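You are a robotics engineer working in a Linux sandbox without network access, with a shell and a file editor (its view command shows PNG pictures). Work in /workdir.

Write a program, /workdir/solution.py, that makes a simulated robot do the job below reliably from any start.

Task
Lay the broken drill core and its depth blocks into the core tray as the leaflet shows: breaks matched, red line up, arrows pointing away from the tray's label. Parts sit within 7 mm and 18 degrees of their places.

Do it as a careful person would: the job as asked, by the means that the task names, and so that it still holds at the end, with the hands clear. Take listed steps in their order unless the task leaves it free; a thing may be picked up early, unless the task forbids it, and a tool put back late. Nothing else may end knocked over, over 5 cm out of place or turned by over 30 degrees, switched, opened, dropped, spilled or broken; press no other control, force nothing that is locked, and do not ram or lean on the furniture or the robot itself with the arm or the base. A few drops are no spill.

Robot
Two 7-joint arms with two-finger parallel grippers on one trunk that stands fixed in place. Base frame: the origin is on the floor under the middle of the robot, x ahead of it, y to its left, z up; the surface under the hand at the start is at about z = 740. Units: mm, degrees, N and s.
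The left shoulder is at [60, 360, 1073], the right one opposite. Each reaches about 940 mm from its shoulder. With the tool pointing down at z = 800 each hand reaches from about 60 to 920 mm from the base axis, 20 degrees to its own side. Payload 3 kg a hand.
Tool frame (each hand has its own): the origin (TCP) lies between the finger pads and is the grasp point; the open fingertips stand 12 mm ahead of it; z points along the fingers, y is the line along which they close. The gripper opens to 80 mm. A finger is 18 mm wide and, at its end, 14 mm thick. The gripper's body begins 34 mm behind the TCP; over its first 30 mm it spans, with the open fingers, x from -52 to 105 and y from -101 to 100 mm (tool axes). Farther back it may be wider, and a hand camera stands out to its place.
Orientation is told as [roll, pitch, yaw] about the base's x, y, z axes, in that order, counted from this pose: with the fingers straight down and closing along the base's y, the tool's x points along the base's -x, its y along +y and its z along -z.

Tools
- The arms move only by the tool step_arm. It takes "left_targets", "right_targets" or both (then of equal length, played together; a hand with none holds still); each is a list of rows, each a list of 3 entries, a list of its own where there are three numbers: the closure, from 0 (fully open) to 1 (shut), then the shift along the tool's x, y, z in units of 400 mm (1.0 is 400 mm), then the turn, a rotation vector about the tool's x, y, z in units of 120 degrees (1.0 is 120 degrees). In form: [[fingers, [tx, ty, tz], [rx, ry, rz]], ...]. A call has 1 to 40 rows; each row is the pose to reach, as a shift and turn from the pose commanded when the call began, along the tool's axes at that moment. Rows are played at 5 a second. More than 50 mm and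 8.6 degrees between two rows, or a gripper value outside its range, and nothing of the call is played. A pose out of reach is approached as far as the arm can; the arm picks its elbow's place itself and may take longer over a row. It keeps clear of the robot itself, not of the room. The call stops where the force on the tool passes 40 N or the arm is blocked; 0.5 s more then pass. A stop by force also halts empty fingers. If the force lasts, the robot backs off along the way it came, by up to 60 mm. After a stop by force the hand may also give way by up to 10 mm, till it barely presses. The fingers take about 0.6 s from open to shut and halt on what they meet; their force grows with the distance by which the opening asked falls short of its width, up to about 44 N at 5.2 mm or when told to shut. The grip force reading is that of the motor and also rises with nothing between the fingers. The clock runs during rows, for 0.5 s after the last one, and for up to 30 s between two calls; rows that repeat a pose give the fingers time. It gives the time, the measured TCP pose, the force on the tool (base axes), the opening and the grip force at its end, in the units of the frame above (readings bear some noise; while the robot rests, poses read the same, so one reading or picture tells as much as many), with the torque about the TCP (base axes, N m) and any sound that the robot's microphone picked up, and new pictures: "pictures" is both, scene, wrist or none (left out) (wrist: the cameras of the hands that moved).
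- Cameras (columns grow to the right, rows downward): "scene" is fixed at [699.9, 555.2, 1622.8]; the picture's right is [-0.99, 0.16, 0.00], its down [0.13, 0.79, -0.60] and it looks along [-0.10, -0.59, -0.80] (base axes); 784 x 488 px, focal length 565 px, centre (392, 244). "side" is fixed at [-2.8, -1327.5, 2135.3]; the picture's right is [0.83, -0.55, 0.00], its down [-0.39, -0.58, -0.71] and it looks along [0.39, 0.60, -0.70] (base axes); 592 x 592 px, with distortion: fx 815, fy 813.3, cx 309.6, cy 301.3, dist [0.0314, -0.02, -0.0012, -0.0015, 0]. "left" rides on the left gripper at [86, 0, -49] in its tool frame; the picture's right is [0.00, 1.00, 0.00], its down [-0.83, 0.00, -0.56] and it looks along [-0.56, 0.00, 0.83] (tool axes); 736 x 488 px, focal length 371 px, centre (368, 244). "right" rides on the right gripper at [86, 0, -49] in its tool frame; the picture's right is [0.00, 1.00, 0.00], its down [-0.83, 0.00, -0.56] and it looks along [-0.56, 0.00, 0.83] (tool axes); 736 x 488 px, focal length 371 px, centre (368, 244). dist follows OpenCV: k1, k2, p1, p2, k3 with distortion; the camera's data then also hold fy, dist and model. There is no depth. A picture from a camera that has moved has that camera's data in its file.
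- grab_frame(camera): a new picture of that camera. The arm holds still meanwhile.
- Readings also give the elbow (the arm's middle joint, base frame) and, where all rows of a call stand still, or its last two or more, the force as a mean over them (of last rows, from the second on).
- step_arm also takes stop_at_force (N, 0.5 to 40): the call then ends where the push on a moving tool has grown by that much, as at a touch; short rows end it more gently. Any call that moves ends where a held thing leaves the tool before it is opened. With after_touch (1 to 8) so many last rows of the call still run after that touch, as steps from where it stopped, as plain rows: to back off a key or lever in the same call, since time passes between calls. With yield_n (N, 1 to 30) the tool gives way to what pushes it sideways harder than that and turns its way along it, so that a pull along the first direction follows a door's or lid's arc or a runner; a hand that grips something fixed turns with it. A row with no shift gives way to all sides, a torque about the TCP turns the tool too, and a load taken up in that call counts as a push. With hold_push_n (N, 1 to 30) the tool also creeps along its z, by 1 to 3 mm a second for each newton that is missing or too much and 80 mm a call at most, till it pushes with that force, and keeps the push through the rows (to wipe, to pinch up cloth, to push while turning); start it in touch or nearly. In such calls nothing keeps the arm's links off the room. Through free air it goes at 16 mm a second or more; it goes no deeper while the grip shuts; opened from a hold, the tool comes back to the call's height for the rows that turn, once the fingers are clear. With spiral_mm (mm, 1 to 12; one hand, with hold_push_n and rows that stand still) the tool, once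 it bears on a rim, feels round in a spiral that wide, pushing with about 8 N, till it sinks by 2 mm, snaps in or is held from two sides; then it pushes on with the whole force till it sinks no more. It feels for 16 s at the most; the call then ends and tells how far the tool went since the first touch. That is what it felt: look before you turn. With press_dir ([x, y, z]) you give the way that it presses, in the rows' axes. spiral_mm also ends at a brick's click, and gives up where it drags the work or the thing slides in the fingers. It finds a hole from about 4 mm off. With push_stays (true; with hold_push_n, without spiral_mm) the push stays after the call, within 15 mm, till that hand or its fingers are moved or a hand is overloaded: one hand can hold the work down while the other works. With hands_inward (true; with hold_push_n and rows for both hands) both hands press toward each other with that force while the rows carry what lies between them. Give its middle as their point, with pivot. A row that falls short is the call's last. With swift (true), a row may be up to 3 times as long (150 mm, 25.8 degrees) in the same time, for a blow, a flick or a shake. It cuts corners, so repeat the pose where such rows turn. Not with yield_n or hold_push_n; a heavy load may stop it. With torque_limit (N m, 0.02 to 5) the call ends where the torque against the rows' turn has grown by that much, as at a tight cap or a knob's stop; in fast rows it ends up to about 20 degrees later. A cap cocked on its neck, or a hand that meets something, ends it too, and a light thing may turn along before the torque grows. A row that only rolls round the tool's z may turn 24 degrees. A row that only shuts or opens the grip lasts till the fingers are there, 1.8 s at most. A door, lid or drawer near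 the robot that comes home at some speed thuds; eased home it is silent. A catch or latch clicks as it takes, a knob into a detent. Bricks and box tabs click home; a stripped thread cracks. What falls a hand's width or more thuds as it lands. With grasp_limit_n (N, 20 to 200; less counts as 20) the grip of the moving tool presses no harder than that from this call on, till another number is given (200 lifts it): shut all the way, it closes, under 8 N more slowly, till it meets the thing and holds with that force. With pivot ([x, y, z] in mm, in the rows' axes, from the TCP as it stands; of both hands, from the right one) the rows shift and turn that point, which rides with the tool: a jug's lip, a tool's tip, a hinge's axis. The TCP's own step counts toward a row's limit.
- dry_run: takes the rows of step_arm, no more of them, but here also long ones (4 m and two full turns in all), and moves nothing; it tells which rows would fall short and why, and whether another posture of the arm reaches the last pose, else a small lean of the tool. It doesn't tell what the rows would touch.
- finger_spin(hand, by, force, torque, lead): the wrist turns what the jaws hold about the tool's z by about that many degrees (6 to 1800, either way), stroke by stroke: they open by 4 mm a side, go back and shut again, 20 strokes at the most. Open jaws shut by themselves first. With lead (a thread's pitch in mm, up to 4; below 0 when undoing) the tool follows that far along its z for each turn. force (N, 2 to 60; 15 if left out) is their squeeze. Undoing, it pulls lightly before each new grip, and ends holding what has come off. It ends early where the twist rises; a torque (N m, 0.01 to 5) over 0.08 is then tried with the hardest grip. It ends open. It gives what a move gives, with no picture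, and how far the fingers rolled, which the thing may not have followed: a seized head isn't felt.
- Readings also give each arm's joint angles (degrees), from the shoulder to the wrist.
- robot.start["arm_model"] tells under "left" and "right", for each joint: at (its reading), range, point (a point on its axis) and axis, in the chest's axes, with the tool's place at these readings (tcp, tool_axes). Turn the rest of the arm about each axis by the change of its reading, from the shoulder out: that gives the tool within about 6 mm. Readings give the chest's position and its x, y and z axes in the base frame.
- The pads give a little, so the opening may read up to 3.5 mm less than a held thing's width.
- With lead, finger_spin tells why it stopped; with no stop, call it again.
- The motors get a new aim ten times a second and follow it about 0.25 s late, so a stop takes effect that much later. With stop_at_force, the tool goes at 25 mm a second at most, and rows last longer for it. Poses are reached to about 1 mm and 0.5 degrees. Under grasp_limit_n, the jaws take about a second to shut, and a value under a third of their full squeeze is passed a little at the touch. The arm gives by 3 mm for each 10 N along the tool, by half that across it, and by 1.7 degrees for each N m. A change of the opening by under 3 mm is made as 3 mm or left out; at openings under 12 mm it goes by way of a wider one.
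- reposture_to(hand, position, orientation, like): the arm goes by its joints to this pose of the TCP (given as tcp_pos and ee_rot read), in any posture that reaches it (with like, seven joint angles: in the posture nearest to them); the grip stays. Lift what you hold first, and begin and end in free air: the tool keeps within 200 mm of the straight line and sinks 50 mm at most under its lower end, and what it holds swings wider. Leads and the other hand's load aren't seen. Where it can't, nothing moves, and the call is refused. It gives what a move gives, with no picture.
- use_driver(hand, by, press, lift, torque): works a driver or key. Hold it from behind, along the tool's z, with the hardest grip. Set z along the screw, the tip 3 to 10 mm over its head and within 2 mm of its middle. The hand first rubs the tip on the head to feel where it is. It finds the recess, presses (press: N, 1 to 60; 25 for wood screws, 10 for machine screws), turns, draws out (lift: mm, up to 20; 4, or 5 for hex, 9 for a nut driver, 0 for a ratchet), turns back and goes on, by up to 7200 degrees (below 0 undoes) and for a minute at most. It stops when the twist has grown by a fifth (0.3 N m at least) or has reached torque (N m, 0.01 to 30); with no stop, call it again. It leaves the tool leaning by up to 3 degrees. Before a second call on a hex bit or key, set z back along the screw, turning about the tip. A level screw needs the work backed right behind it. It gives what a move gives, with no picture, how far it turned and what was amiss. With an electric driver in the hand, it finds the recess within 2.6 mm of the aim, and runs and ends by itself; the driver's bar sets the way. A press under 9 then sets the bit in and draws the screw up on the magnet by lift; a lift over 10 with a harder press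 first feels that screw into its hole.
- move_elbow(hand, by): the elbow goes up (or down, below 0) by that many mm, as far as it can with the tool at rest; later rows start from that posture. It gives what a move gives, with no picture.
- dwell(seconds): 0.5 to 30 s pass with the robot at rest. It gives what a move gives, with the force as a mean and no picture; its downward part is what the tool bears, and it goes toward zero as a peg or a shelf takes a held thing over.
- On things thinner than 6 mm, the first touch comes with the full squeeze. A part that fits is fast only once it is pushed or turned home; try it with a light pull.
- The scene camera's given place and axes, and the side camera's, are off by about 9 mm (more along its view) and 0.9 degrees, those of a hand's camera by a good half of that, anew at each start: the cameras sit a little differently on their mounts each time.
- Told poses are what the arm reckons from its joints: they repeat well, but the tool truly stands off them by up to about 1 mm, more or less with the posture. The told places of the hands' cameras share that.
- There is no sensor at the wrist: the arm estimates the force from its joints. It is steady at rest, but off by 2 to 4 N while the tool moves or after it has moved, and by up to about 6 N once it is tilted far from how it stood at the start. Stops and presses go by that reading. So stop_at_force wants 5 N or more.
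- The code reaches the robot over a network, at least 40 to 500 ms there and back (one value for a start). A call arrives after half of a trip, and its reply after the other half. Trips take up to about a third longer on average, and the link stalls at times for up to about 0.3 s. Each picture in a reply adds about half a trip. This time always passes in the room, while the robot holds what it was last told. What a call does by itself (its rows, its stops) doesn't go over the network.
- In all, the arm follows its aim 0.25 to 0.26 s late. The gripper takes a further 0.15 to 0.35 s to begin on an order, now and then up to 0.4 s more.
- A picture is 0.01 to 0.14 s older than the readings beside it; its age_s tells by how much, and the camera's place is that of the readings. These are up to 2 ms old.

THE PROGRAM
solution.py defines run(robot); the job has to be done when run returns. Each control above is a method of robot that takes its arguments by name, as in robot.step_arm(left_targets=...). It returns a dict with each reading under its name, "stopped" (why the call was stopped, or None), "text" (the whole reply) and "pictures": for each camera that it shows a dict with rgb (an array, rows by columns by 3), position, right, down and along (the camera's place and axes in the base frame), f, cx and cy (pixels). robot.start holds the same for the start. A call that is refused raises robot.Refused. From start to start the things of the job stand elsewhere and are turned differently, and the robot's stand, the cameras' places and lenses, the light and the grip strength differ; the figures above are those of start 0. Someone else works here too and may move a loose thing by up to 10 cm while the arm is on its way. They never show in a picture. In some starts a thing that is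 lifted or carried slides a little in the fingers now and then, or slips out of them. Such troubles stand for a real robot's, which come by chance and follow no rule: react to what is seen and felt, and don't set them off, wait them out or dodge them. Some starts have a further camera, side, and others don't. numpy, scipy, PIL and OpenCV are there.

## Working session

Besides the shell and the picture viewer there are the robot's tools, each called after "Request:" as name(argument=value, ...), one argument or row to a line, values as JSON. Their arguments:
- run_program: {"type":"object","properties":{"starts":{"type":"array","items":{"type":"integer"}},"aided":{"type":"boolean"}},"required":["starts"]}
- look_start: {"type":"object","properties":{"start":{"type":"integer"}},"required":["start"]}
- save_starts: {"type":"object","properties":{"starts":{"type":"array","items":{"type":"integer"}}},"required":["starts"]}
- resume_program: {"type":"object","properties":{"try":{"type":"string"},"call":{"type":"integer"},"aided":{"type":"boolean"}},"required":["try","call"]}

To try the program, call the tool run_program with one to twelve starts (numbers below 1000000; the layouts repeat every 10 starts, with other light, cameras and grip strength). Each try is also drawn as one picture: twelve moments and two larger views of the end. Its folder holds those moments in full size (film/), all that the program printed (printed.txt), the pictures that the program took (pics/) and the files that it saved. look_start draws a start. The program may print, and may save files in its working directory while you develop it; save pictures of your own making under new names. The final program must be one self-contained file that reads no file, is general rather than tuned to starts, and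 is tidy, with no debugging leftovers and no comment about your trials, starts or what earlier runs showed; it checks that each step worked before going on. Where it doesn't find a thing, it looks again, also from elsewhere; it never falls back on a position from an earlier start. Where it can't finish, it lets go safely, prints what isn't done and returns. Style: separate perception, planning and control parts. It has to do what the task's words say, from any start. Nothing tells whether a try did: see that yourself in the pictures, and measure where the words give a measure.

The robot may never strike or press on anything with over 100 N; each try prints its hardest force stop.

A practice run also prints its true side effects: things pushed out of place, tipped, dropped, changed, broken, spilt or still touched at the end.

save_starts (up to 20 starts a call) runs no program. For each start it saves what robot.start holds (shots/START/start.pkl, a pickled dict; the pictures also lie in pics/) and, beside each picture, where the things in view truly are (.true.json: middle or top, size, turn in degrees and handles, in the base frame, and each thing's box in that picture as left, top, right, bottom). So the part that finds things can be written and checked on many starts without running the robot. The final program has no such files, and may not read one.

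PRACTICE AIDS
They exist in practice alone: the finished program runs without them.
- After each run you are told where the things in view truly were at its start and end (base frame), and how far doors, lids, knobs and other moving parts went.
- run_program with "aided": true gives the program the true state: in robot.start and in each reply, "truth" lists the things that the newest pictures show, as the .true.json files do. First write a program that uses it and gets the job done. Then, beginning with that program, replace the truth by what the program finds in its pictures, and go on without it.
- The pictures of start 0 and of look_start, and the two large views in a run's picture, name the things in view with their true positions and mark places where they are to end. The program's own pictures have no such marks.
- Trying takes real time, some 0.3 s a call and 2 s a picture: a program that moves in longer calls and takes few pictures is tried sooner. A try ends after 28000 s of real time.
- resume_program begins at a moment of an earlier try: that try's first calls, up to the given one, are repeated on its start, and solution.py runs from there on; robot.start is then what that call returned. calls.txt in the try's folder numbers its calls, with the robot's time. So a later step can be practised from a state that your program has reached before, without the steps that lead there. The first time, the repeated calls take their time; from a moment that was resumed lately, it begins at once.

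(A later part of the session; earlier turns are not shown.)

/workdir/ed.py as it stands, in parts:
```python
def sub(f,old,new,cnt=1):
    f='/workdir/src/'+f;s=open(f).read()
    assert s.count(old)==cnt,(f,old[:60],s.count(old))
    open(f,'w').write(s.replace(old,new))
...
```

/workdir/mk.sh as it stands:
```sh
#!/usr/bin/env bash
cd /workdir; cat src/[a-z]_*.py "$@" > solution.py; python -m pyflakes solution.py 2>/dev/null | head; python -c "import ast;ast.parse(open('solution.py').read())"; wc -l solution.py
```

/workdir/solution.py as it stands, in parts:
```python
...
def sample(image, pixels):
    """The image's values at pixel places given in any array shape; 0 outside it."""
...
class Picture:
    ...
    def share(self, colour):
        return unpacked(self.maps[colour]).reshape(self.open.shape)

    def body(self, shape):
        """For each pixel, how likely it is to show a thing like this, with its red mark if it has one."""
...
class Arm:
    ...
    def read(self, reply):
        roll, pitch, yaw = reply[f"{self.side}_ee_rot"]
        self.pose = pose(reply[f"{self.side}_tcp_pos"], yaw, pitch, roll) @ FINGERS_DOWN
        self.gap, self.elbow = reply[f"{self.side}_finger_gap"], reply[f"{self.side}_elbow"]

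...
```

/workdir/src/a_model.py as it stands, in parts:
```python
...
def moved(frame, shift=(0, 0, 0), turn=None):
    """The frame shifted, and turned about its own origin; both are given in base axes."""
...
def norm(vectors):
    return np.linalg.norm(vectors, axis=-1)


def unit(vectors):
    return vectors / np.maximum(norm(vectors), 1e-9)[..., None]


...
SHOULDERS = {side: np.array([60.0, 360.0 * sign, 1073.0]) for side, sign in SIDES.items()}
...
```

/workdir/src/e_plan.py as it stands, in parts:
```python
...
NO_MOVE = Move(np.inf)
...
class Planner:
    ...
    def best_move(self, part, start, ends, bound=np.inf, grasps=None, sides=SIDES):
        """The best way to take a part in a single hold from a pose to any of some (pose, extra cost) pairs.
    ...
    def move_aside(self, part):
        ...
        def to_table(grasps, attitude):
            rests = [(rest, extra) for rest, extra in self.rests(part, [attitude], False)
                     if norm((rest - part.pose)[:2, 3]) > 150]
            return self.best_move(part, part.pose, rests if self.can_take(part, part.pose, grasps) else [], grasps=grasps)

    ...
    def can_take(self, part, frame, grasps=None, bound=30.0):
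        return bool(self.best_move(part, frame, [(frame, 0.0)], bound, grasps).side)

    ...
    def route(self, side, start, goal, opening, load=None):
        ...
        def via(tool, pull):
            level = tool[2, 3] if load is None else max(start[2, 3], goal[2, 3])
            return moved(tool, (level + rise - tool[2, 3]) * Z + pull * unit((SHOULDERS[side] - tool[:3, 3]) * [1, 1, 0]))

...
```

```bash
cd /workdir && cat src/f_control.py; cat src/debug.py; cat lg.sh ed.py
```

```text
# ======================================================================================
# Control
# ======================================================================================

class Arm:
    """One arm with its gripper and its camera."""
    ROWS_A_CALL = 22

    def __init__(self, robot, side):
        self.robot, self.side, self.camera = robot, side, Camera()
        self.home = tool_pose(np.multiply(HOME_PLACE, (1, SIDES[side], 1)))
        self.opening = WIDE_OPEN
        self.read(robot.start)

    def read(self, reply):
        roll, pitch, yaw = reply[f"{self.side}_ee_rot"]
        self.pose = pose(reply[f"{self.side}_tcp_pos"], yaw, pitch, roll) @ FINGERS_DOWN
        self.gap, self.elbow = reply[f"{self.side}_finger_gap"], reply[f"{self.side}_elbow"]

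    @property
    def holding(self):
        return self.opening == 0 and self.gap > 10

    def play(self, tools, **options):
        """Plays tool poses as the rows of one call, and tells whether it ran to its end."""
        rows = [[float(1 - self.opening / WIDE_OPEN), (step[:3, 3] / 400).tolist(), (turn_of(step) / 120).tolist()]
                for step in inverse(self.pose) @ [*tools, tools[-1]]]
        reply = self.robot.step_arm(**{f"{self.side}_targets": rows}, **options)
        self.read(reply)
        return not reply["stopped"]

    def follow(self, path, **options):
        """Moves along a path of tool poses, and tells whether the tool came to rest at the last one."""
        for tools in np.array_split(path, np.ceil(len(path) / self.ROWS_A_CALL)):
            leeway = 3 + norm((tools[-1] - self.pose)[:3, 3]) / 100
            if not (self.play(tools, **options) and alike(self.pose, tools[-1], 1.3, 0.8)):
                self.play([self.pose] * 3)
            if not alike(self.pose, tools[-1], leeway, leeway / 2):
                return False
        return True

    def raise_elbow(self):
        """Brings a sagging elbow back up to where the planner takes it to be."""
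        sag = arm_joints(self.side, self.pose[None])[1][0, 2] - self.elbow[2]
        if sag > 20:
            with contextlib.suppress(self.robot.Refused):
                self.read(self.robot.move_elbow(hand=self.side, by=float(sag)))

    def unwind(self):
        """At home, undoes whatever twist the joints have taken on, which would cost reach."""
        joints = [float(angle * (1 if i % 2 else SIDES[self.side])) for i, angle in enumerate(HOME_JOINTS)]
        with contextlib.suppress(self.robot.Refused):
            self.read(self.robot.reposture_to(hand=self.side, position=self.home[:3, 3].tolist(),
                                              orientation=[0.0, 0.0, 0.0], like=joints))

    def move(self, *tools):
        return self.follow(path_through(self.side, [self.pose, *tools]))

    def feel(self, *tools, force=10.0):
        """Like move, but slowly, and only until the tool meets something."""
        return self.follow(path_through(self.side, [self.pose, *tools], 4.5), stop_at_force=force)

    def grip(self, opening):
        self.opening = opening
        self.follow(np.array([self.pose] * 2))

    def look(self):
        reply = self.robot.grab_frame(camera=self.side)
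        boxes = apply(self.pose, HAND_CORNERS.fingers(self.gap)).reshape(2, -1, 8, 3)
        covers = [np.concatenate(pair) for finger in boxes for pair in itertools.pairwise(finger)]
        return Picture(reply["pictures"][self.side], self.camera, covers)


class Job:
    """Lays the parts in the leaflet's order."""
    TRIES, SETBACKS, GOOD_FIT, PASSABLE_FIT = 24, 3, (4.0, 10.0), (6.0, 15.0)

    def __init__(self, robot):
        self.arms = {side: Arm(robot, side) for side in SIDES}
        self.scene = Scene()
        self.planner = Planner(self.scene)
        self.tray_disturbed = False

    def run(self):
        if not any(self.survey(shift) for shift in (0 * X, -40 * X + 60 * Y, -60 * Y - 60 * Z)):
            return
        for part in self.scene.parts:
            self.search(part)
        for _ in range(3):
            turns = []
            while due := [part for part in self.undone() if turns.count(part) < 2]:
                turns.append(due[0])
                self.lay(due[0])
                if self.tray_disturbed:
                    self.inspect()
            self.inspect()
            if not self.undone():
                return

    def undone(self):
        return [part for part in self.scene.parts if not self.sits(part, self.PASSABLE_FIT)]

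    def sits(self, part, limits):
        return np.less(self.scene.misfit(part), limits).all()

    def survey(self, shift):
        """Looks the table over from high up and from close by, and maps all that is on it."""
        scene, cameras = self.scene, [Camera() for _ in SIDES]
        for arm, camera in zip(self.arms.values(), cameras):
            arm.camera = camera
        self.arms["right"].move(self.arms["right"].home)
        high = self.tour({side: [tool_pose(shift + (440, y + aside, 1230), 0, -14) for y in ys for aside in (35, -35)]
                          for side, ys in (("left", [300]), ("right", [-150, -560]))})
        for camera in cameras:
            camera.table_colour = usual_table_colour([view for view in high if view.camera is camera], scene.height)
        if not scene.find_tray(high):
            return False
        low = self.tour({side: self.close_views(side) for side in SIDES})
        if not scene.calibrate(low, cameras):
            return False
        for picture in high + low:
            picture.locate()
            scene.note_bare_table(picture)
        scene.find_outline()
        scene.leaflet = find_leaflet(high[::2] + low, scene.tray.pose)
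        scene.find_racks(high[::2] + low)
        scene.find_parts(high[::2] + low)
        scene.find_clutter(zip(high[::2], high[1::2]), high + low)
        return True

    def tour(self, views):
        """Pictures from poses high enough to need no planning, one arm after the other."""
        pictures = []
        for side, tools in views.items():
            arm = self.arms[side]
            for tool in tools:
                arm.move(tool)
                pictures.append(arm.look())
            if arm.move(arm.home):
                arm.unwind()
        return pictures

    def close_views(self, side):
        """Poses that show an end of the tray from several sides, and then the table beside it."""
        views = [(-85, 130, 160, 85, 0), (-55, 130, 160, 0, -15), (-105, 130, 160, 0, 12), (-85, 150, 160, -85, 0),
                 (0, 320, 220, 0, -6), (-170, 250, 260, 0, 5), (-170, 440, 260, 0, 5)]
        return [tool_pose(self.scene.tray.pose[:3, 3] + (x, y * SIDES[side], z), yaw * SIDES[side], pitch)
                for x, y, z, yaw, pitch in views]

    def travel(self, arm, goal, load=None):
        """Brings a hand to a pose by a clear path, with the other arm out of the way."""
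        return all(self.park(other) for other in self.arms.values() if other is not arm) and self.go(arm, goal, load)

    def go(self, arm, goal, load=None):
        path = self.planner.route(arm.side, arm.pose, goal, max(arm.opening, arm.gap), load)
        if arrived := path is not None and arm.follow(path):
            arm.raise_elbow()
        return arrived

    def park(self, arm):
        if not alike(arm.pose, arm.home, 30, 10) and self.go(arm, arm.home):
            arm.unwind()
        return alike(arm.pose, arm.home, 150, 180)

    def look_at(self, point, distance):
        """A picture of a point, or None where no hand gets there."""
        side, tool = self.planner.view_of(point, distance)
        return self.arms[side].look() if side and self.travel(self.arms[side], tool) else None

    def search(self, part):
        """Looks for a part: closely wherever there is a clue, and then all over the table."""
        scene = self.scene
        spots = [scene.tray.pose[:3, 3] + (x, y, 0) for x, y in
                 ((-130, -440), (-130, -150), (-130, 150), (-130, 440), (0, 0), (110, -350), (110, 380))]
        spots.sort(key=lambda spot: min((norm(spot - clue[:3, 3]) for clue in part.clues), default=0))
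        followed = 0
        while part.pose is None and spots:
            if followed < min(len(part.clues), 5):
                picture = self.look_at(np.r_[part.clues[followed][:2, 3], scene.height + 20], 210)
                followed += 1
            else:
                picture = self.look_at(spots.pop(0), 330)
            if picture:
                scene.review(picture)
        return part.pose is not None

    def lay(self, part):
        """Moves a part until it is seen to sit at its place, or no way is left."""
        setbacks = 0
        for _ in range(self.TRIES):
            if setbacks == self.SETBACKS or not self.search(part) or self.sits(part, self.GOOD_FIT):
                return
            move = self.planner.next_move(part)
            blocked = not move.side
            if move.side and (move := self.approach(move)).side:
                if move.kind is touches:
                    self.roll(move)
                elif (move := self.pick(move)).side:
                    blocked = not self.put(move) and move.part.pose is not None
            if blocked:
                setbacks += 1
                self.inspect()
                if part.pose is not None and (picture := self.look_at(part.pose[:3, 3], 210)):
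                    self.scene.review(picture, [part])

    def approach(self, move):
        """Takes a close look at a part from above its grasp, and gives the move as it should then be made."""
        arm, part, expected = self.arms[move.side], move.part, move.part.pose
        arm.opening = move.opening
        if arrived := self.travel(arm, above(expected @ move.grasp, HOVER)):
            self.scene.review(arm.look(), [part])
        else:
            self.park(arm)
        if not arrived or part.pose is None:
            self.planner.mishaps[arm.side].append(expected @ move.grasp)
        elif alike(part.pose, expected, 12, 15) and not self.sits(part, self.GOOD_FIT):
            return self.planner.refined(move)
        return NO_MOVE

    def roll(self, move):
        """Rolls a core a little way under a fingertip, and looks how it has come to lie."""
        arm, part = self.arms[move.side], move.part
        right = np.cross(part.pose[:3, 0], Z)
        stroke = STROKE * np.sign(right @ (move.end - part.pose)[:3, 3])
        tool = moved(part.pose @ move.grasp, -stroke / 4 * right)
        arm.feel(above(tool, HOVER - 10), moved(tool, 6 * Z), moved(tool, -4 * Z))
        if alike(arm.pose, tool, 6, 3):
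            arm.feel(moved(arm.pose, -3 * Z), moved(arm.pose, stroke * right - 3 * Z), force=25.0)
            part.pose = rolled(part.pose, stroke / 2)
        else:
            self.planner.mishaps[arm.side].append(tool)
        arm.move(above(arm.pose, 15), above(arm.pose, HOVER))
        self.scene.review(arm.look(), [part])

    def pick(self, move):
        """Grips and lifts a part, and gives the move to go on with if the part is then in the hand."""
        arm, part, tool = self.arms[move.side], move.part, move.part.pose @ move.grasp
        arm.opening = move.opening
        if arm.feel(above(tool, HOVER - 10), tool):
            arm.grip(0)
            if not arm.holding or move.kind is square_grasps and abs(arm.gap + SPARE_OPENING - move.opening) > 4:
                arm.grip(move.opening)
        if not arm.holding:
            self.planner.mishaps[arm.side].append(tool)
            arm.move(above(arm.pose, HOVER + tool[2, 3] - arm.pose[2, 3]))
            return NO_MOVE
        if move.kind is skew_grasps and isinstance(part.shape, Core) and arm.gap < 2 * Core.RADIUS + 2:
            move = squared(move)
        arm.move(moved(arm.pose, 12 * Z), moved(arm.pose, self.planner.hover_at(part.pose) * Z))
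        return move if self.still_held(arm, part) else NO_MOVE

    def still_held(self, arm, part):
        """Whether a part is in the hand. If it has slipped out, it is to be looked for under the hand."""
        part.clues = [arm.pose] + (part.clues[:1] if part.held else [])
        part.pose, part.held = None, arm.holding
        if not part.held:
            arm.opening = WIDE_OPEN
            self.tray_disturbed |= self.scene.tray.distance(arm.pose[None, :3, 3], 200)[0] < 200
        return part.held

    def put(self, move):
        """Lets the held part go at the move's end, or else at some free spot. Tells whether it got to its end."""
        arm, part = self.arms[move.side], move.part
        to_place, diverted = self.scene.misfit(part, move.end)[0] < 1, False
        for attempt in range(5):
            hover = moved(move.end @ move.grasp, self.planner.hover_at(move.end) * Z)
            arrived = self.travel(arm, hover, apply(inverse(move.grasp), part.shape.skin))
            picture = arm.look()
            if not self.still_held(arm, part):
                return False
            if move.kind is square_grasps:
                move = move._replace(grasp=self.scene.measure_grasp(picture, part, arm.pose, move.grasp))
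            picture.cover(apply(arm.pose @ inverse(move.grasp), 1.1 * part.shape.corners))
            self.scene.check_tray(picture)
            self.scene.review(picture)
            ends = self.planner.goals(part, np.arange(-6, 6.1, 1.5)) if to_place else [(move.end, 0.0)]
            ready = self.planner.release(move, [pair for pair in ends if alike(pair[0], move.end, 15, 30)])
            if arrived and ready.side and self.lower(arm, ready):
                self.let_go(arm, ready)
                return not diverted
            if not self.still_held(arm, part):
                return False
            self.planner.mishaps[arm.side].append(move.end @ move.grasp)
            if attempt or not ready.side:
                spare = self.planner.release(move, self.planner.rests(part, part.shape.rests_near(move.end), False))
                if spare.side:
                    move, to_place, diverted = spare, False, True
        self.touch_down(arm)
        self.let_go(arm, move)
        return False

    def lower(self, arm, move):
        """Brings the held part down clear of its neighbours, and then up against them."""
        tool = moved(move.end @ move.grasp, max(move.lift, 0.5) * Z)
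        entry = moved(tool, self.planner.entry(move.part, move.end) + 2 * Z)
        arm.feel(moved(entry, (self.planner.hover_at(move.end) - 10) * Z), entry, moved(tool, 2 * Z), tool)
        if alike(arm.pose, tool, 4 if move.kind is square_grasps else 10, 3) or alike(arm.pose, entry, 3, 3):
            return True
        arm.move(moved(arm.pose, (HOVER + tool[2, 3] - arm.pose[2, 3]) * Z))
        return False

    def touch_down(self, arm):
        arm.feel(moved(arm.pose, (self.scene.height + PAD_AHEAD - arm.pose[2, 3]) * Z))

    def let_go(self, arm, move):
        """Opens the hand, draws it back and looks how the part has come to lie."""
        move.part.pose, move.part.held = moved(arm.pose @ inverse(move.grasp), -move.lift * Z), False
        arm.grip(move.opening)
        arm.move(above(arm.pose, 15), above(arm.pose, HOVER))
        self.scene.review(arm.look(), [move.part])

    def inspect(self):
        """Measures all parts in the tray once more from above."""
        for x in (95, -95):
            if picture := self.look_at(apply(self.scene.tray.pose, (x, -10, 20)), 250):
                self.scene.check_tray(picture)
                self.scene.review(picture, [part for part in self.scene.parts
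                                            if part.place[0, 3] * x > 0 and self.scene.misfit(part)[0] < 20])

    def finish(self):
        """Sets down whatever is still held, takes the hands clear and tells what isn't done."""
        for part in self.undone():
            print(f"Not done: the {part.name} is not at its place in the tray.")
        for arm in self.arms.values():
            if arm.holding:
                self.touch_down(arm)
                arm.grip(min(arm.gap + SPARE_OPENING, WIDE_OPEN))
                arm.move(above(arm.pose, HOVER))
            self.park(arm)


def run(robot):
    job = Job(robot)
    try:
        job.run()
    except robot.Refused as refusal:
        print(f"The robot refused a move: {refusal}")
    finally:
        job.finish()


import pickle,time,traceback,copy
np.set_printoptions(precision=1,suppress=True,linewidth=200)
_LOG=open('log.txt','w');_S=dict(clock=0,n=0,job=None,truth={},looks=[],t0=time.time())
def log(*a): print('%3d %5.0f'%(_S['n'],_S['clock']),*a,file=_LOG,flush=True)
def _d(T): return 'None' if T is None else '%s%s'%(T[:3,3],angles_of(T))
def _t(T): return '%s yaw %.0f tilt %.0f lean %.0f'%(T[:3,3],angles_of(T@FINGERS_DOWN)[0],np.degrees(np.arccos(-T[2,2].clip(-1,1))),np.degrees(np.arcsin(T[2,1])))
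def _snap(S): return dict(tray=S.tray.pose,racks=[r.pose for r in S.racks],parts=[p.pose for p in S.parts],held=[p.held for p in S.parts])
class _Robot:
    def __init__(s,r): s.r,s.start,s.Refused=r,r.start,r.Refused
    def __getattr__(s,name):
        def call(**k):
            try: o=getattr(s.r,name)(**k)
            except s.Refused as e: log('   REFUSED',name,str(e)[:200]);raise
            _S['n']+=1;_S['clock']=o.get('clock',_S['clock']);_S['last']=o
            if o.get('truth'): _S['truth']={t['name']:t for t in (o['truth']['things'] if isinstance(o['truth'],dict) else o['truth'])}
            _S.setdefault('all',{}).update(_S['truth'])
            extra=[l for l in o['text'].split('\n') if l and not l.startswith(('clock','left_','right_','chest','left joints','right joints','taken','stops so far','stopped'))]
            if extra or o['stopped']: log('   !',str(o['stopped'])[:90],str(extra)[:200])
            if _S['n']==1400: raise RuntimeError('dev cap on calls')
            return o
        return call
def _wrap(cls,name,after=None,before=None):
    f=getattr(cls,name)
    def g(self,*a,**k):
        b=before(self,*a) if before else None
        t=time.time();r=f(self,*a,**k);_S['dt']=time.time()-t;_S['b']=b
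        if after: after(self,r,*a)
        return r
    setattr(cls,name,g)
def _err(part,T):
    t=_S['truth'].get(part.name)
    if t is None or T is None: return ''
    c=apply(T,(part.shape.low+part.shape.high)/2)
    return 'ERR %s %.0f'%(c-t['centre'],wrapped(2*(angles_of(T)[0]-t['yaw']))/2)+(' tilt %s'%t['tilt'] if t.get('tilt') else '')
def _look(a,p):
    o=_S['last'];sh={k:v for k,v in o['pictures'][a.side].items() if k!='rgb'}
    _S['looks'].append(dict(n=_S['n'],side=a.side,tool=a.pose,gap=a.gap,shot=sh,covers=list(p.covers),scene=_snap(_S['job'].scene),truth=_S['truth']))
_wrap(Arm,'look',_look)
_wrap(Arm,'unwind',lambda a,r:(abs(_S['b'][2])>60 or abs(_S['last'][a.side+'_joint angles'][2])>20) and log('   unwind',a.side,_S['b'],_S['last'][a.side+'_joint angles']),lambda a:_S['last'][a.side+'_joint angles'])
_wrap(Arm,'follow',lambda a,r,path:r or log('   short',a.side,_t(a.pose),'aim',_t(path[-1])))
_wrap(Arm,'grip',lambda a,r,o:log('   grip',a.side[0],round(o),'gap',a.gap,_t(a.pose),'F',np.array(_S['last'][a.side+'_wrist_force'])))
def _survey(j,r,*a):
    S=j.scene;log('survey',r,_d(S.tray.pose),len(S.racks),'racks, leaflet',S.leaflet and (inverse(S.tray.pose)@S.leaflet.pose)[:3,3],'missing',[p.name for p in S.parts if p.pose is None],'%.0fs'%_S['dt'])
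    if r: _S['survey']=dict(_snap(S),bare=S.bare.copy(),obst=S.clutter.data,leaflet=S.leaflet and (S.leaflet.shape.prisms[0].ends,S.leaflet.pose))
_wrap(Job,'survey',_survey)
_wrap(Job,'lay',before=lambda j,p:log('LAY',p.name,_d(p.pose)))
_wrap(Job,'search',lambda j,r,p:log('  SEARCHED',p.name,r))
_wrap(Job,'inspect',before=lambda j:log('INSPECT'))
def _move(tag):
    def f(pl,m,*a):
        if not m.side: return log(' ',tag,'NO MOVE')
        if tag=='plan' or m.cost>8: log(' ',tag,m.part.name,m.side,'%.1f'%m.cost,m.kind.__name__[:5],'open %.0f lift %.1f'%(m.opening,m.lift),'GOAL' if pl.scene.misfit(m.part,m.end)[0]<1 else 'REST '+_d(m.end),'%.1fs'%_S['dt'])
    return f
for _n,_g in(('next_move','plan'),('refined','refined'),('release','release')): _wrap(Planner,_n,_move(_g))
_wrap(Planner,'route',lambda p,r,*a:(r is None or _S['dt']>2) and log('  route',r is not None,'%.1fs'%_S['dt'],_t(a[1]),'->',_t(a[2])))
def _measure(S,r,pic,p):
    near=S.misfit(p)[0]<25
    log('   measure',p.name,('PLACE '+_d(min((inverse(q)@p.pose for q in S.places(p)),key=lambda T:norm(turn_of(T))))) if near else _d(p.pose),_err(p,p.pose),'scores',np.array(_S['scores'])*10)
_wrap(Scene,'measure',_measure,lambda *a:_S.update(scores=[]))
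for _n in('fit_lying','best_fit'): _wrap(Scene,_n,lambda S,r,*a:_S.setdefault('scores',[]).append(r.score))
_wrap(Scene,'measure_grasp',lambda S,r,pic,p,tool,g:log('   hold',_d(g@inverse(r)),_err(p,tool@inverse(r))))
_wrap(Scene,'check_tray',lambda S,r,pic:log('   tray',r,_d(S.tray.pose)))
def _review(S,r,*a):
    for p,T in zip(S.parts,_S['rb']):
        if (T is None)!=(p.pose is None): log('   LOST' if p.pose is None else '   FOUND',p.name,_d(p.pose),_err(p,p.pose))
_wrap(Scene,'review',_review,lambda S,*a:_S.update(rb=[p.pose for p in S.parts]))
_wrap(Job,'__init__',lambda j,r,*a:_S.update(job=j))
_run=run
def run(robot):
    try: _run(_Robot(robot))
    except Exception: log(traceback.format_exc());raise
    finally:
        import resource
        j=_S['job'];log('END real %.0fs cpu %.0fs %d MB'%(time.time()-_S['t0'],time.process_time(),resource.getrusage(0).ru_maxrss/1024),'worst seen',np.max([j.scene.misfit(p) for p in j.scene.parts],axis=0),'true tilt',max([t.get('tilt',0) for t in _S['all'].values()]+[-1]))
        pickle.dump(dict(looks=_S['looks'],survey=_S.get('survey'),end=_snap(j.scene),cams={s:a.camera.__dict__ for s,a in j.arms.items()}),open('state.pkl','wb'))
#!/usr/bin/env bash
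# prints the unusual lines of a run's log
python3 - "$@" <<'P'
import sys,re,glob
for d in sys.argv[1:]:
  for f in sorted(glob.glob(f'/workdir/runs/{d}*/log.txt')):
    print('==',f.split('/')[-2])
    for l in open(f):
        l=l.rstrip();nums=[[float(x) for x in g.split()] for g in re.findall(r'\[([-\d. ]+)\]',l)]
        if ' grip ' in l or 'tray True' in l or ' LAY ' in l or ('SEARCHED' in l and 'True' in l): continue
        if ' hold ' in l and max(map(abs,nums[0]))<2.5 and max(map(abs,nums[1]))<6: continue
        if ' measure ' in l and 'None' not in l:
            ok=max(nums[-1])>5
            if 'PLACE' in l: ok&=max(map(abs,nums[0]))<2.6 and max(map(abs,nums[1]))<5
            if 'ERR' in l: ok&=max(map(abs,nums[2]))<2
            if ok: continue
        if re.search(r' (plan|refined|release) ',l) and 'GOAL' in l and float(re.search(r' ([\d.]+) \w* ?open',l)[1])<12: continue
        print(re.sub(r' +',' ',l).replace(' piece','').replace(' depth block','')[:170])
P
def sub(f,old,new,cnt=1):
    f='/workdir/src/'+f;s=open(f).read()
    assert s.count(old)==cnt,(f,old[:60],s.count(old))
    open(f,'w').write(s.replace(old,new))
def between(f,a,b,new):
    f='/workdir/src/'+f;s=open(f).read()
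    assert s.count(a)==1,(f,a,s.count(a))
    i=s.index(a);j=s.index(b,i+1) if b else len(s)
    open(f,'w').write(s[:i]+new+s[j:])
```

```bash
cd /workdir && cp -r src src_bak4 && awk 'length>120{print FILENAME": "FNR": "length": "$0}' src/[a-z]_*.py; python -m pyflakes --version; python -m pycodestyle --version; python -m vulture --version
```

```text
src/a_model.py: 311: 121: FINGER_BOXES = [((-9, 0, -7), (9, 14.5, 12), 5), ((-10, 4, -20), (10, 21, -12), 10), ((-11, 10, -34), (11, 27, -26), 11)]
src/c_find.py: 148: 124:         return (own * (0.2 + sample(picture.open, around).mean()) / norm(picture.eye - spot)) ** 2 * (picture.eye - spot)[2]
src/c_find.py: 161: 122:     shown, ground, own = (sample(image, pixels) for image in (picture.open, picture.share("ground"), picture.body(shape)))
src/e_plan.py: 319: 122:             return self.best_move(part, part.pose, rests if self.can_take(part, part.pose, grasps) else [], grasps=grasps)
src/e_plan.py: 420: 122:             return moved(tool, (level + rise - tool[2, 3]) * Z + pull * unit((SHOULDERS[side] - tool[:3, 3]) * [1, 1, 0]))
python3.13: No module named pyflakes
python3.13: No module named pycodestyle
python3.13: No module named vulture
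```

```bash
cd /workdir && python - <<'E'
from ed import *
sub('a_model.py','''FINGER_BOXES = [((-9, 0, -7), (9, 14.5, 12), 5), ((-10, 4, -20), (10, 21, -12), 10), ((-11, 10, -34), (11, 27, -26), 11)]''',
'''FINGER_BOXES = [((-9, 0, -7), (9, 14.5, 12), 5), ((-10, 4, -20), (10, 21, -12), 10),
                ((-11, 10, -34), (11, 27, -26), 11)]''')
sub('c_find.py','''        return (own * (0.2 + sample(picture.open, around).mean()) / norm(picture.eye - spot)) ** 2 * (picture.eye - spot)[2]''',
'''        sight = picture.eye - spot
        return (own * (0.2 + sample(picture.open, around).mean()) / norm(sight)) ** 2 * sight[2]''')
sub('c_find.py','''    shown, ground, own = (sample(image, pixels) for image in (picture.open, picture.share("ground"), picture.body(shape)))
    return (shown * np.minimum(ground, 1 - own)).mean()''',
'''    ground, own = sample(picture.share("ground"), pixels), sample(picture.body(shape), pixels)
    return (sample(picture.open, pixels) * np.minimum(ground, 1 - own)).mean()''')
sub('e_plan.py','''            rests = [(rest, extra) for rest, extra in self.rests(part, [attitude], False)
                     if norm((rest - part.pose)[:2, 3]) > 150]
            return self.best_move(part, part.pose, rests if self.can_take(part, part.pose, grasps) else [], grasps=grasps)''',
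'''            if not self.can_take(part, part.pose, grasps):
                return NO_MOVE
            rests = [(rest, extra) for rest, extra in self.rests(part, [attitude], False)
                     if norm((rest - part.pose)[:2, 3]) > 150]
            return self.best_move(part, part.pose, rests, grasps=grasps)''')
sub('e_plan.py','''            return moved(tool, (level + rise - tool[2, 3]) * Z + pull * unit((SHOULDERS[side] - tool[:3, 3]) * [1, 1, 0]))''',
'''            inward = unit((SHOULDERS[side] - tool[:3, 3]) * [1, 1, 0])
            return moved(tool, (level + rise - tool[2, 3]) * Z + pull * inward)''')
E
./mk.sh
python - <<'E'
import ast,collections,re
s=open('/workdir/solution.py').read()
t=ast.parse(s)
names=set()
for n in ast.walk(t):
    if isinstance(n,(ast.FunctionDef,ast.ClassDef)): names.add(n.name)
    if isinstance(n,ast.Name) and isinstance(n.ctx,ast.Store): names.add(n.id)
    if isinstance(n,ast.Attribute) and isinstance(n.ctx,ast.Store): names.add(n.attr)
    if isinstance(n,ast.arg): names.add(n.arg)
    if isinstance(n,ast.alias): names.add(n.asname or n.name)
for n in sorted(names):
    if len(re.findall(r'\b'+n+r'\b',s))<2: print('unused',n)
E
cat evm.py
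```

```text
1873 solution.py
# replays every measure() of aided runs and compares with the truth
from dev import *
from multiprocessing import Pool
def err(p,T,t):
    if T is None: return None
    c=apply(T,(p.shape.low+p.shape.high)/2)
    return np.r_[c-t['centre'],wrapped(2*(angles_of(T)[0]-t['yaw']))/2,min(tilt_of(T),90)-min(t.get('tilt',0),90)]
def job(d):
    R=Run(d);out=[];calls={}
    for l in open(d+'/log.txt'):
        m=re.match(r' *(\d+) +\d+ +measure (\w+ \w+ \w+)',l)
        if m: calls.setdefault(int(m[1]),[]).append(m[2])
    for n,names in calls.items():
        i=R.idx(n);S=R.scene(i);v=R.pic(i);tr=R.looks[i]['truth']
        for q in S.known_parts():
            t=tr.get(q.name)
            if t and norm(err(q,q.pose,t)[:3])>5 and norm(err(q,S.places(q)[0],t)[:3])<4 and t['tilt']<15 and S.misfit(q)[0]<30: q.pose=S.places(q)[0]
        if len(names)>1: S.check_tray(v)
        for name in names:
            p=part_of(S,name);t=tr.get(name)
            if p.pose is None or t is None: continue
            e0=err(p,p.pose,t);t0=time.time();S.measure(v,p)
            out.append((os.path.basename(d),n,name,len(names)>1,e0,err(p,p.pose,t),t,time.time()-t0))
    return out
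if __name__=='__main__':
    ds=[d for a in sys.argv[2:] for d in sorted(glob.glob(f'/workdir/runs/{a}*')) if os.path.exists(d+'/state.pkl')]
    with Pool(2) as P: res=sum(P.map(job,ds,1),[])
    pickle.dump(res,open(f'v/evm_{sys.argv[1]}.pkl','wb'))
    bad=0
    for d,n,name,insp,e0,e,t,dt in res:
        if (e is None and norm(e0[:3])<10) or (e is not None and (norm(e[:3])>4 or abs(e[4])>8 and t['tilt']<30)):
            bad+=1;print(d,n,name,'I' if insp else '',e0.round(0),'->',None if e is None else e.round(0),'z',t['centre'][2],'tilt',t['tilt'])
    print(len(res),'bad',bad,'time %.0f'%sum(r[-1] for r in res))
```

View /workdir/start0/pics/000_scene.png

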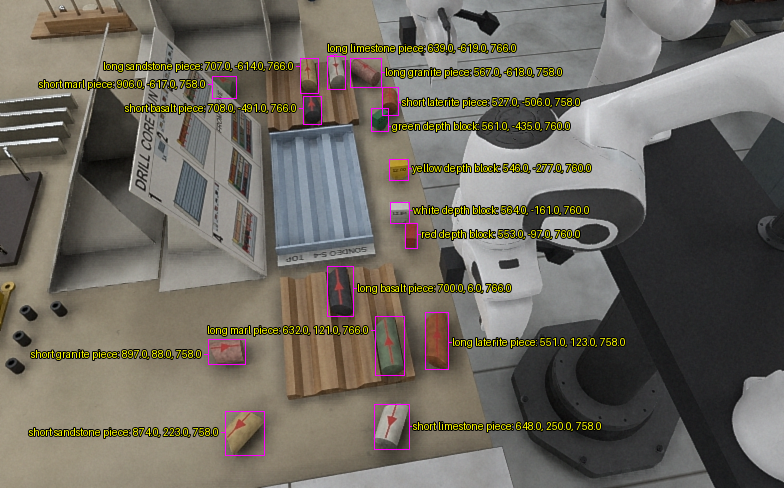

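```bash
cd /workdir && ./mk.sh src/debug.py
```

```text
1950 solution.py
```

Request:
run_program(
  starts=[50,51,52,53,54],
)

```text
start 50: the program ran to its end; ended at 758 s after 347 calls; force stops 0; side effects: none; picture: runs/021_start50/film.png
truly, at the start (base frame, mm): yellow depth block middle [546.0, -277.0, 760.0], turned -91.0 degrees; short laterite piece middle [527.0, -506.0, 758.0], turned -99.0 degrees; long laterite piece middle [551.0, 123.0, 758.0], turned -102.0 degrees; short sandstone piece middle [874.0, 223.0, 758.0], turned 43.0 degrees; long sandstone piece middle [707.0, -614.0, 766.0], turned -91.0 degrees; green depth block middle [561.0, -435.0, 760.0], turned -51.0 degrees; long marl piece middle [632.0, 121.0, 766.0], turned -90.0 degrees; short marl piece middle [906.0, -617.0, 758.0], turned -39.0 degrees; long limestone piece middle [639.0, -619.0, 766.0], turned 89.0 degrees; short limestone piece middle [648.0, 250.0, 758.0], turned 63.0 degrees; red depth block middle [553.0, -97.0, 760.0], turned 167.0 degrees; short basalt piece middle [708.0, -491.0, 766.0], turned -91.0 degrees; long basalt piece middle [700.0, 6.0, 766.0], turned -90.0 degrees; short granite piece middle [897.0, 88.0, 758.0], turned 178.0 degrees; long granite piece middle [567.0, -618.0, 758.0], turned -57.0 degrees; white depth block middle [564.0, -161.0, 760.0], turned 83.0 degrees
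truly, at the end (base frame, mm): yellow depth block middle [774.0, -116.0, 765.0], turned 90.0 degrees; short laterite piece middle [772.0, -160.0, 763.0], turned -90.0 degrees; long laterite piece middle [773.0, -227.0, 763.0], turned -89.0 degrees; short sandstone piece middle [773.0, -298.0, 763.0], turned -90.0 degrees; long sandstone piece middle [774.0, -364.0, 763.0], turned -90.0 degrees; green depth block middle [715.0, -117.0, 765.0], turned 90.0 degrees; long marl piece middle [715.0, -174.0, 763.0], turned -90.0 degrees; short marl piece middle [715.0, -241.0, 763.0], turned -90.0 degrees; long limestone piece middle [715.0, -312.0, 763.0], turned -90.0 degrees; short limestone piece middle [715.0, -380.0, 763.0], turned -90.0 degrees; red depth block middle [657.0, -117.0, 765.0], turned -90.0 degrees; short basalt piece middle [657.0, -156.0, 763.0], turned -91.0 degrees; long basalt piece middle [658.0, -222.0, 763.0], turned -90.0 degrees; short granite piece middle [658.0, -282.0, 763.0], turned -90.0 degrees; long granite piece middle [657.0, -350.0, 763.0], turned -90.0 degrees; white depth block middle [657.0, -402.0, 765.0], turned 90.0 degrees

start 51: the program ran to its end; ended at 805 s after 356 calls; force stops 0; side effects: none; picture: runs/021_start51/film.png
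truly, at the start (base frame, mm): yellow depth block middle [581.0, -92.0, 760.0], turned -27.0 degrees; short laterite piece middle [682.0, -300.0, 766.0], turned -90.0 degrees; long laterite piece middle [905.0, 194.0, 758.0], turned 165.0 degrees; short sandstone piece middle [919.0, 297.0, 758.0], turned 98.0 degrees; long sandstone piece middle [588.0, -395.0, 758.0], turned 87.0 degrees; green depth block middle [600.0, 8.0, 760.0], turned -39.0 degrees; long marl piece middle [692.0, 319.0, 766.0], turned -90.0 degrees; short marl piece middle [818.0, -439.0, 766.0], turned -90.0 degrees; long limestone piece middle [618.0, -528.0, 758.0], turned -16.0 degrees; short limestone piece middle [605.0, 266.0, 758.0], turned -61.0 degrees; red depth block middle [593.0, -254.0, 760.0], turned 81.0 degrees; short basalt piece middle [926.0, -366.0, 758.0], turned 81.0 degrees; long basalt piece middle [760.0, 203.0, 766.0], turned -90.0 degrees; short granite piece middle [689.0, 435.0, 758.0], turned -160.0 degrees; long granite piece middle [818.0, -306.0, 766.0], turned -90.0 degrees; white depth block middle [601.0, 103.0, 760.0], turned -24.0 degrees
truly, at the end (base frame, mm): yellow depth block middle [823.0, 82.0, 765.0], turned 89.0 degrees; short laterite piece middle [823.0, 40.0, 763.0], turned -90.0 degrees; long laterite piece middle [823.0, -28.0, 763.0], turned -90.0 degrees; short sandstone piece middle [823.0, -101.0, 763.0], turned -89.0 degrees; long sandstone piece middle [824.0, -164.0, 763.0], turned -90.0 degrees; green depth block middle [765.0, 83.0, 765.0], turned -91.0 degrees; long marl piece middle [765.0, 25.0, 763.0], turned -90.0 degrees; short marl piece middle [765.0, -41.0, 763.0], turned -90.0 degrees; long limestone piece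 middle [766.0, -114.0, 763.0], turned -90.0 degrees; short limestone piece middle [765.0, -180.0, 763.0], turned -90.0 degrees; red depth block middle [707.0, 82.0, 765.0], turned 90.0 degrees; short basalt piece middle [707.0, 43.0, 763.0], turned -90.0 degrees; long basalt piece middle [707.0, -21.0, 763.0], turned -90.0 degrees; short granite piece middle [707.0, -83.0, 763.0], turned -90.0 degrees; long granite piece middle [707.0, -150.0, 763.0], turned -90.0 degrees; white depth block middle [708.0, -202.0, 765.0], turned 90.0 degrees

start 52: the program ran to its end; ended at 1176 s after 531 calls; force stops 0; side effects: none; picture: runs/021_start52/film.png
truly, at the start (base frame, mm): yellow depth block middle [583.0, -144.0, 760.0], turned -170.0 degrees; short laterite piece middle [654.0, -594.0, 758.0], turned -168.0 degrees; long laterite piece middle [554.0, 113.0, 758.0], turned -68.0 degrees; short sandstone piece middle [850.0, 179.0, 758.0], turned -175.0 degrees; long sandstone piece middle [700.0, -470.0, 766.0], turned -90.0 degrees; green depth block middle [535.0, -2.0, 760.0], turned 164.0 degrees; long marl piece middle [550.0, 235.0, 758.0], turned -13.0 degrees; short marl piece middle [550.0, -336.0, 758.0], turned -122.0 degrees; long limestone piece middle [551.0, -436.0, 758.0], turned -174.0 degrees; short limestone piece middle [848.0, 369.0, 758.0], turned -54.0 degrees; red depth block middle [541.0, -203.0, 760.0], turned 148.0 degrees; short basalt piece middle [700.0, -347.0, 766.0], turned -90.0 degrees; long basalt piece middle [700.0, 156.0, 766.0], turned -90.0 degrees; short granite piece middle [768.0, 290.0, 766.0], turned 90.0 degrees; long granite piece middle [547.0, -532.0, 758.0], turned -175.0 degrees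; white depth block middle [586.0, -84.0, 760.0], turned -100.0 degrees
truly, at the end (base frame, mm): yellow depth block middle [773.0, 33.0, 765.0], turned 91.0 degrees; short laterite piece middle [772.0, -10.0, 763.0], turned -90.0 degrees; long laterite piece middle [773.0, -77.0, 763.0], turned -90.0 degrees; short sandstone piece middle [773.0, -149.0, 763.0], turned -90.0 degrees; long sandstone piece middle [773.0, -213.0, 763.0], turned -90.0 degrees; green depth block middle [714.0, 34.0, 765.0], turned -90.0 degrees; long marl piece middle [715.0, -26.0, 763.0], turned -90.0 degrees; short marl piece middle [715.0, -91.0, 763.0], turned -90.0 degrees; long limestone piece middle [715.0, -162.0, 763.0], turned -90.0 degrees; short limestone piece middle [716.0, -230.0, 763.0], turned -90.0 degrees; red depth block middle [657.0, 34.0, 765.0], turned -90.0 degrees; short basalt piece middle [656.0, -6.0, 763.0], turned -90.0 degrees; long basalt piece middle [657.0, -73.0, 763.0], turned -90.0 degrees; short granite piece middle [657.0, -133.0, 763.0], turned -90.0 degrees; long granite piece middle [656.0, -200.0, 763.0], turned -90.0 degrees; white depth block middle [657.0, -253.0, 765.0], turned 90.0 degrees

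start 53: the program ran to its end; ended at 974 s after 406 calls; force stops 0; side effects: none; picture: runs/021_start53/film.png
truly, at the start (base frame, mm): yellow depth block middle [588.0, -174.0, 760.0], turned 167.0 degrees; short laterite piece middle [905.0, -544.0, 758.0], turned -172.0 degrees; long laterite piece middle [749.0, 337.0, 758.0], turned 142.0 degrees; short sandstone piece middle [635.0, -16.0, 758.0], turned -107.0 degrees; long sandstone piece middle [750.0, -519.0, 766.0], turned -90.0 degrees; green depth block middle [607.0, 122.0, 760.0], turned 31.0 degrees; long marl piece middle [682.0, 221.0, 766.0], turned -90.0 degrees; short marl piece middle [818.0, -539.0, 766.0], turned -90.0 degrees; long limestone piece middle [666.0, -654.0, 758.0], turned -28.0 degrees; short limestone piece middle [601.0, 245.0, 758.0], turned 179.0 degrees; red depth block middle [622.0, -286.0, 760.0], turned 164.0 degrees; short basalt piece middle [750.0, -397.0, 766.0], turned -90.0 degrees; long basalt piece middle [750.0, 106.0, 766.0], turned -90.0 degrees; short granite piece middle [915.0, 209.0, 758.0], turned -78.0 degrees; long granite piece middle [607.0, -423.0, 758.0], turned 71.0 degrees; white depth block middle [593.0, -100.0, 760.0], turned 134.0 degrees
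truly, at the end (base frame, mm): yellow depth block middle [824.0, -17.0, 765.0], turned -90.0 degrees; short laterite piece middle [823.0, -60.0, 763.0], turned -90.0 degrees; long laterite piece middle [823.0, -129.0, 763.0], turned -89.0 degrees; short sandstone piece middle [824.0, -199.0, 763.0], turned -90.0 degrees; long sandstone piece middle [824.0, -264.0, 763.0], turned -90.0 degrees; green depth block middle [765.0, -18.0, 765.0], turned -90.0 degrees; long marl piece middle [765.0, -76.0, 763.0], turned -90.0 degrees; short marl piece middle [765.0, -141.0, 763.0], turned -90.0 degrees; long limestone piece middle [765.0, -213.0, 763.0], turned -90.0 degrees; short limestone piece middle [765.0, -279.0, 763.0], turned -90.0 degrees; red depth block middle [707.0, -18.0, 765.0], turned -91.0 degrees; short basalt piece middle [706.0, -57.0, 763.0], turned -90.0 degrees; long basalt piece middle [707.0, -122.0, 763.0], turned -90.0 degrees; short granite piece middle [707.0, -182.0, 763.0], turned -90.0 degrees; long granite piece middle [707.0, -249.0, 763.0], turned -90.0 degrees; white depth block middle [708.0, -301.0, 765.0], turned -90.0 degrees

start 54: the program ran to its end; ended at 1415 s after 583 calls; force stops 0; side effects: none; picture: runs/021_start54/film.png
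truly, at the start (base frame, mm): yellow depth block middle [581.0, -176.0, 760.0], turned -174.0 degrees; short laterite piece middle [550.0, -373.0, 758.0], turned -57.0 degrees; long laterite piece middle [861.0, 276.0, 758.0], turned -123.0 degrees; short sandstone piece middle [648.0, 172.0, 766.0], turned 90.0 degrees; long sandstone piece middle [637.0, -600.0, 758.0], turned -27.0 degrees; green depth block middle [581.0, -10.0, 760.0], turned -46.0 degrees; long marl piece middle [648.0, 298.0, 766.0], turned -90.0 degrees; short marl piece middle [858.0, -456.0, 758.0], turned 82.0 degrees; long limestone piece middle [865.0, -376.0, 758.0], turned 2.0 degrees; short limestone piece middle [561.0, 143.0, 758.0], turned 155.0 degrees; red depth block middle [546.0, -73.0, 760.0], turned -156.0 degrees; short basalt piece middle [558.0, -460.0, 758.0], turned -90.0 degrees; long basalt piece middle [716.0, 183.0, 766.0], turned -90.0 degrees; short granite piece middle [784.0, 317.0, 766.0], turned 90.0 degrees; long granite piece middle [768.0, -355.0, 766.0], turned -90.0 degrees; white depth block middle [542.0, -230.0, 760.0], turned -86.0 degrees
truly, at the end (base frame, mm): yellow depth block middle [773.0, 33.0, 765.0], turned -89.0 degrees; short laterite piece middle [773.0, -10.0, 763.0], turned -90.0 degrees; long laterite piece middle [774.0, -77.0, 763.0], turned -90.0 degrees; short sandstone piece middle [774.0, -148.0, 763.0], turned -90.0 degrees; long sandstone piece middle [637.0, -600.0, 758.0], turned -27.0 degrees; green depth block middle [714.0, 33.0, 765.0], turned 90.0 degrees; long marl piece middle [714.0, -25.0, 763.0], turned -90.0 degrees; short marl piece middle [715.0, -90.0, 763.0], turned -90.0 degrees; long limestone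 piece middle [715.0, -162.0, 763.0], turned -90.0 degrees; short limestone piece middle [715.0, -229.0, 763.0], turned -89.0 degrees; red depth block middle [657.0, 34.0, 765.0], turned 90.0 degrees; short basalt piece middle [657.0, -7.0, 763.0], turned -90.0 degrees; long basalt piece middle [657.0, -71.0, 763.0], turned -90.0 degrees; short granite piece middle [656.0, -133.0, 763.0], turned -90.0 degrees; long granite piece middle [656.0, -200.0, 763.0], turned -90.0 degrees; white depth block middle [657.0, -252.0, 765.0], turned -90.0 degrees
Not done: the long sandstone piece is not at its place in the tray.
```

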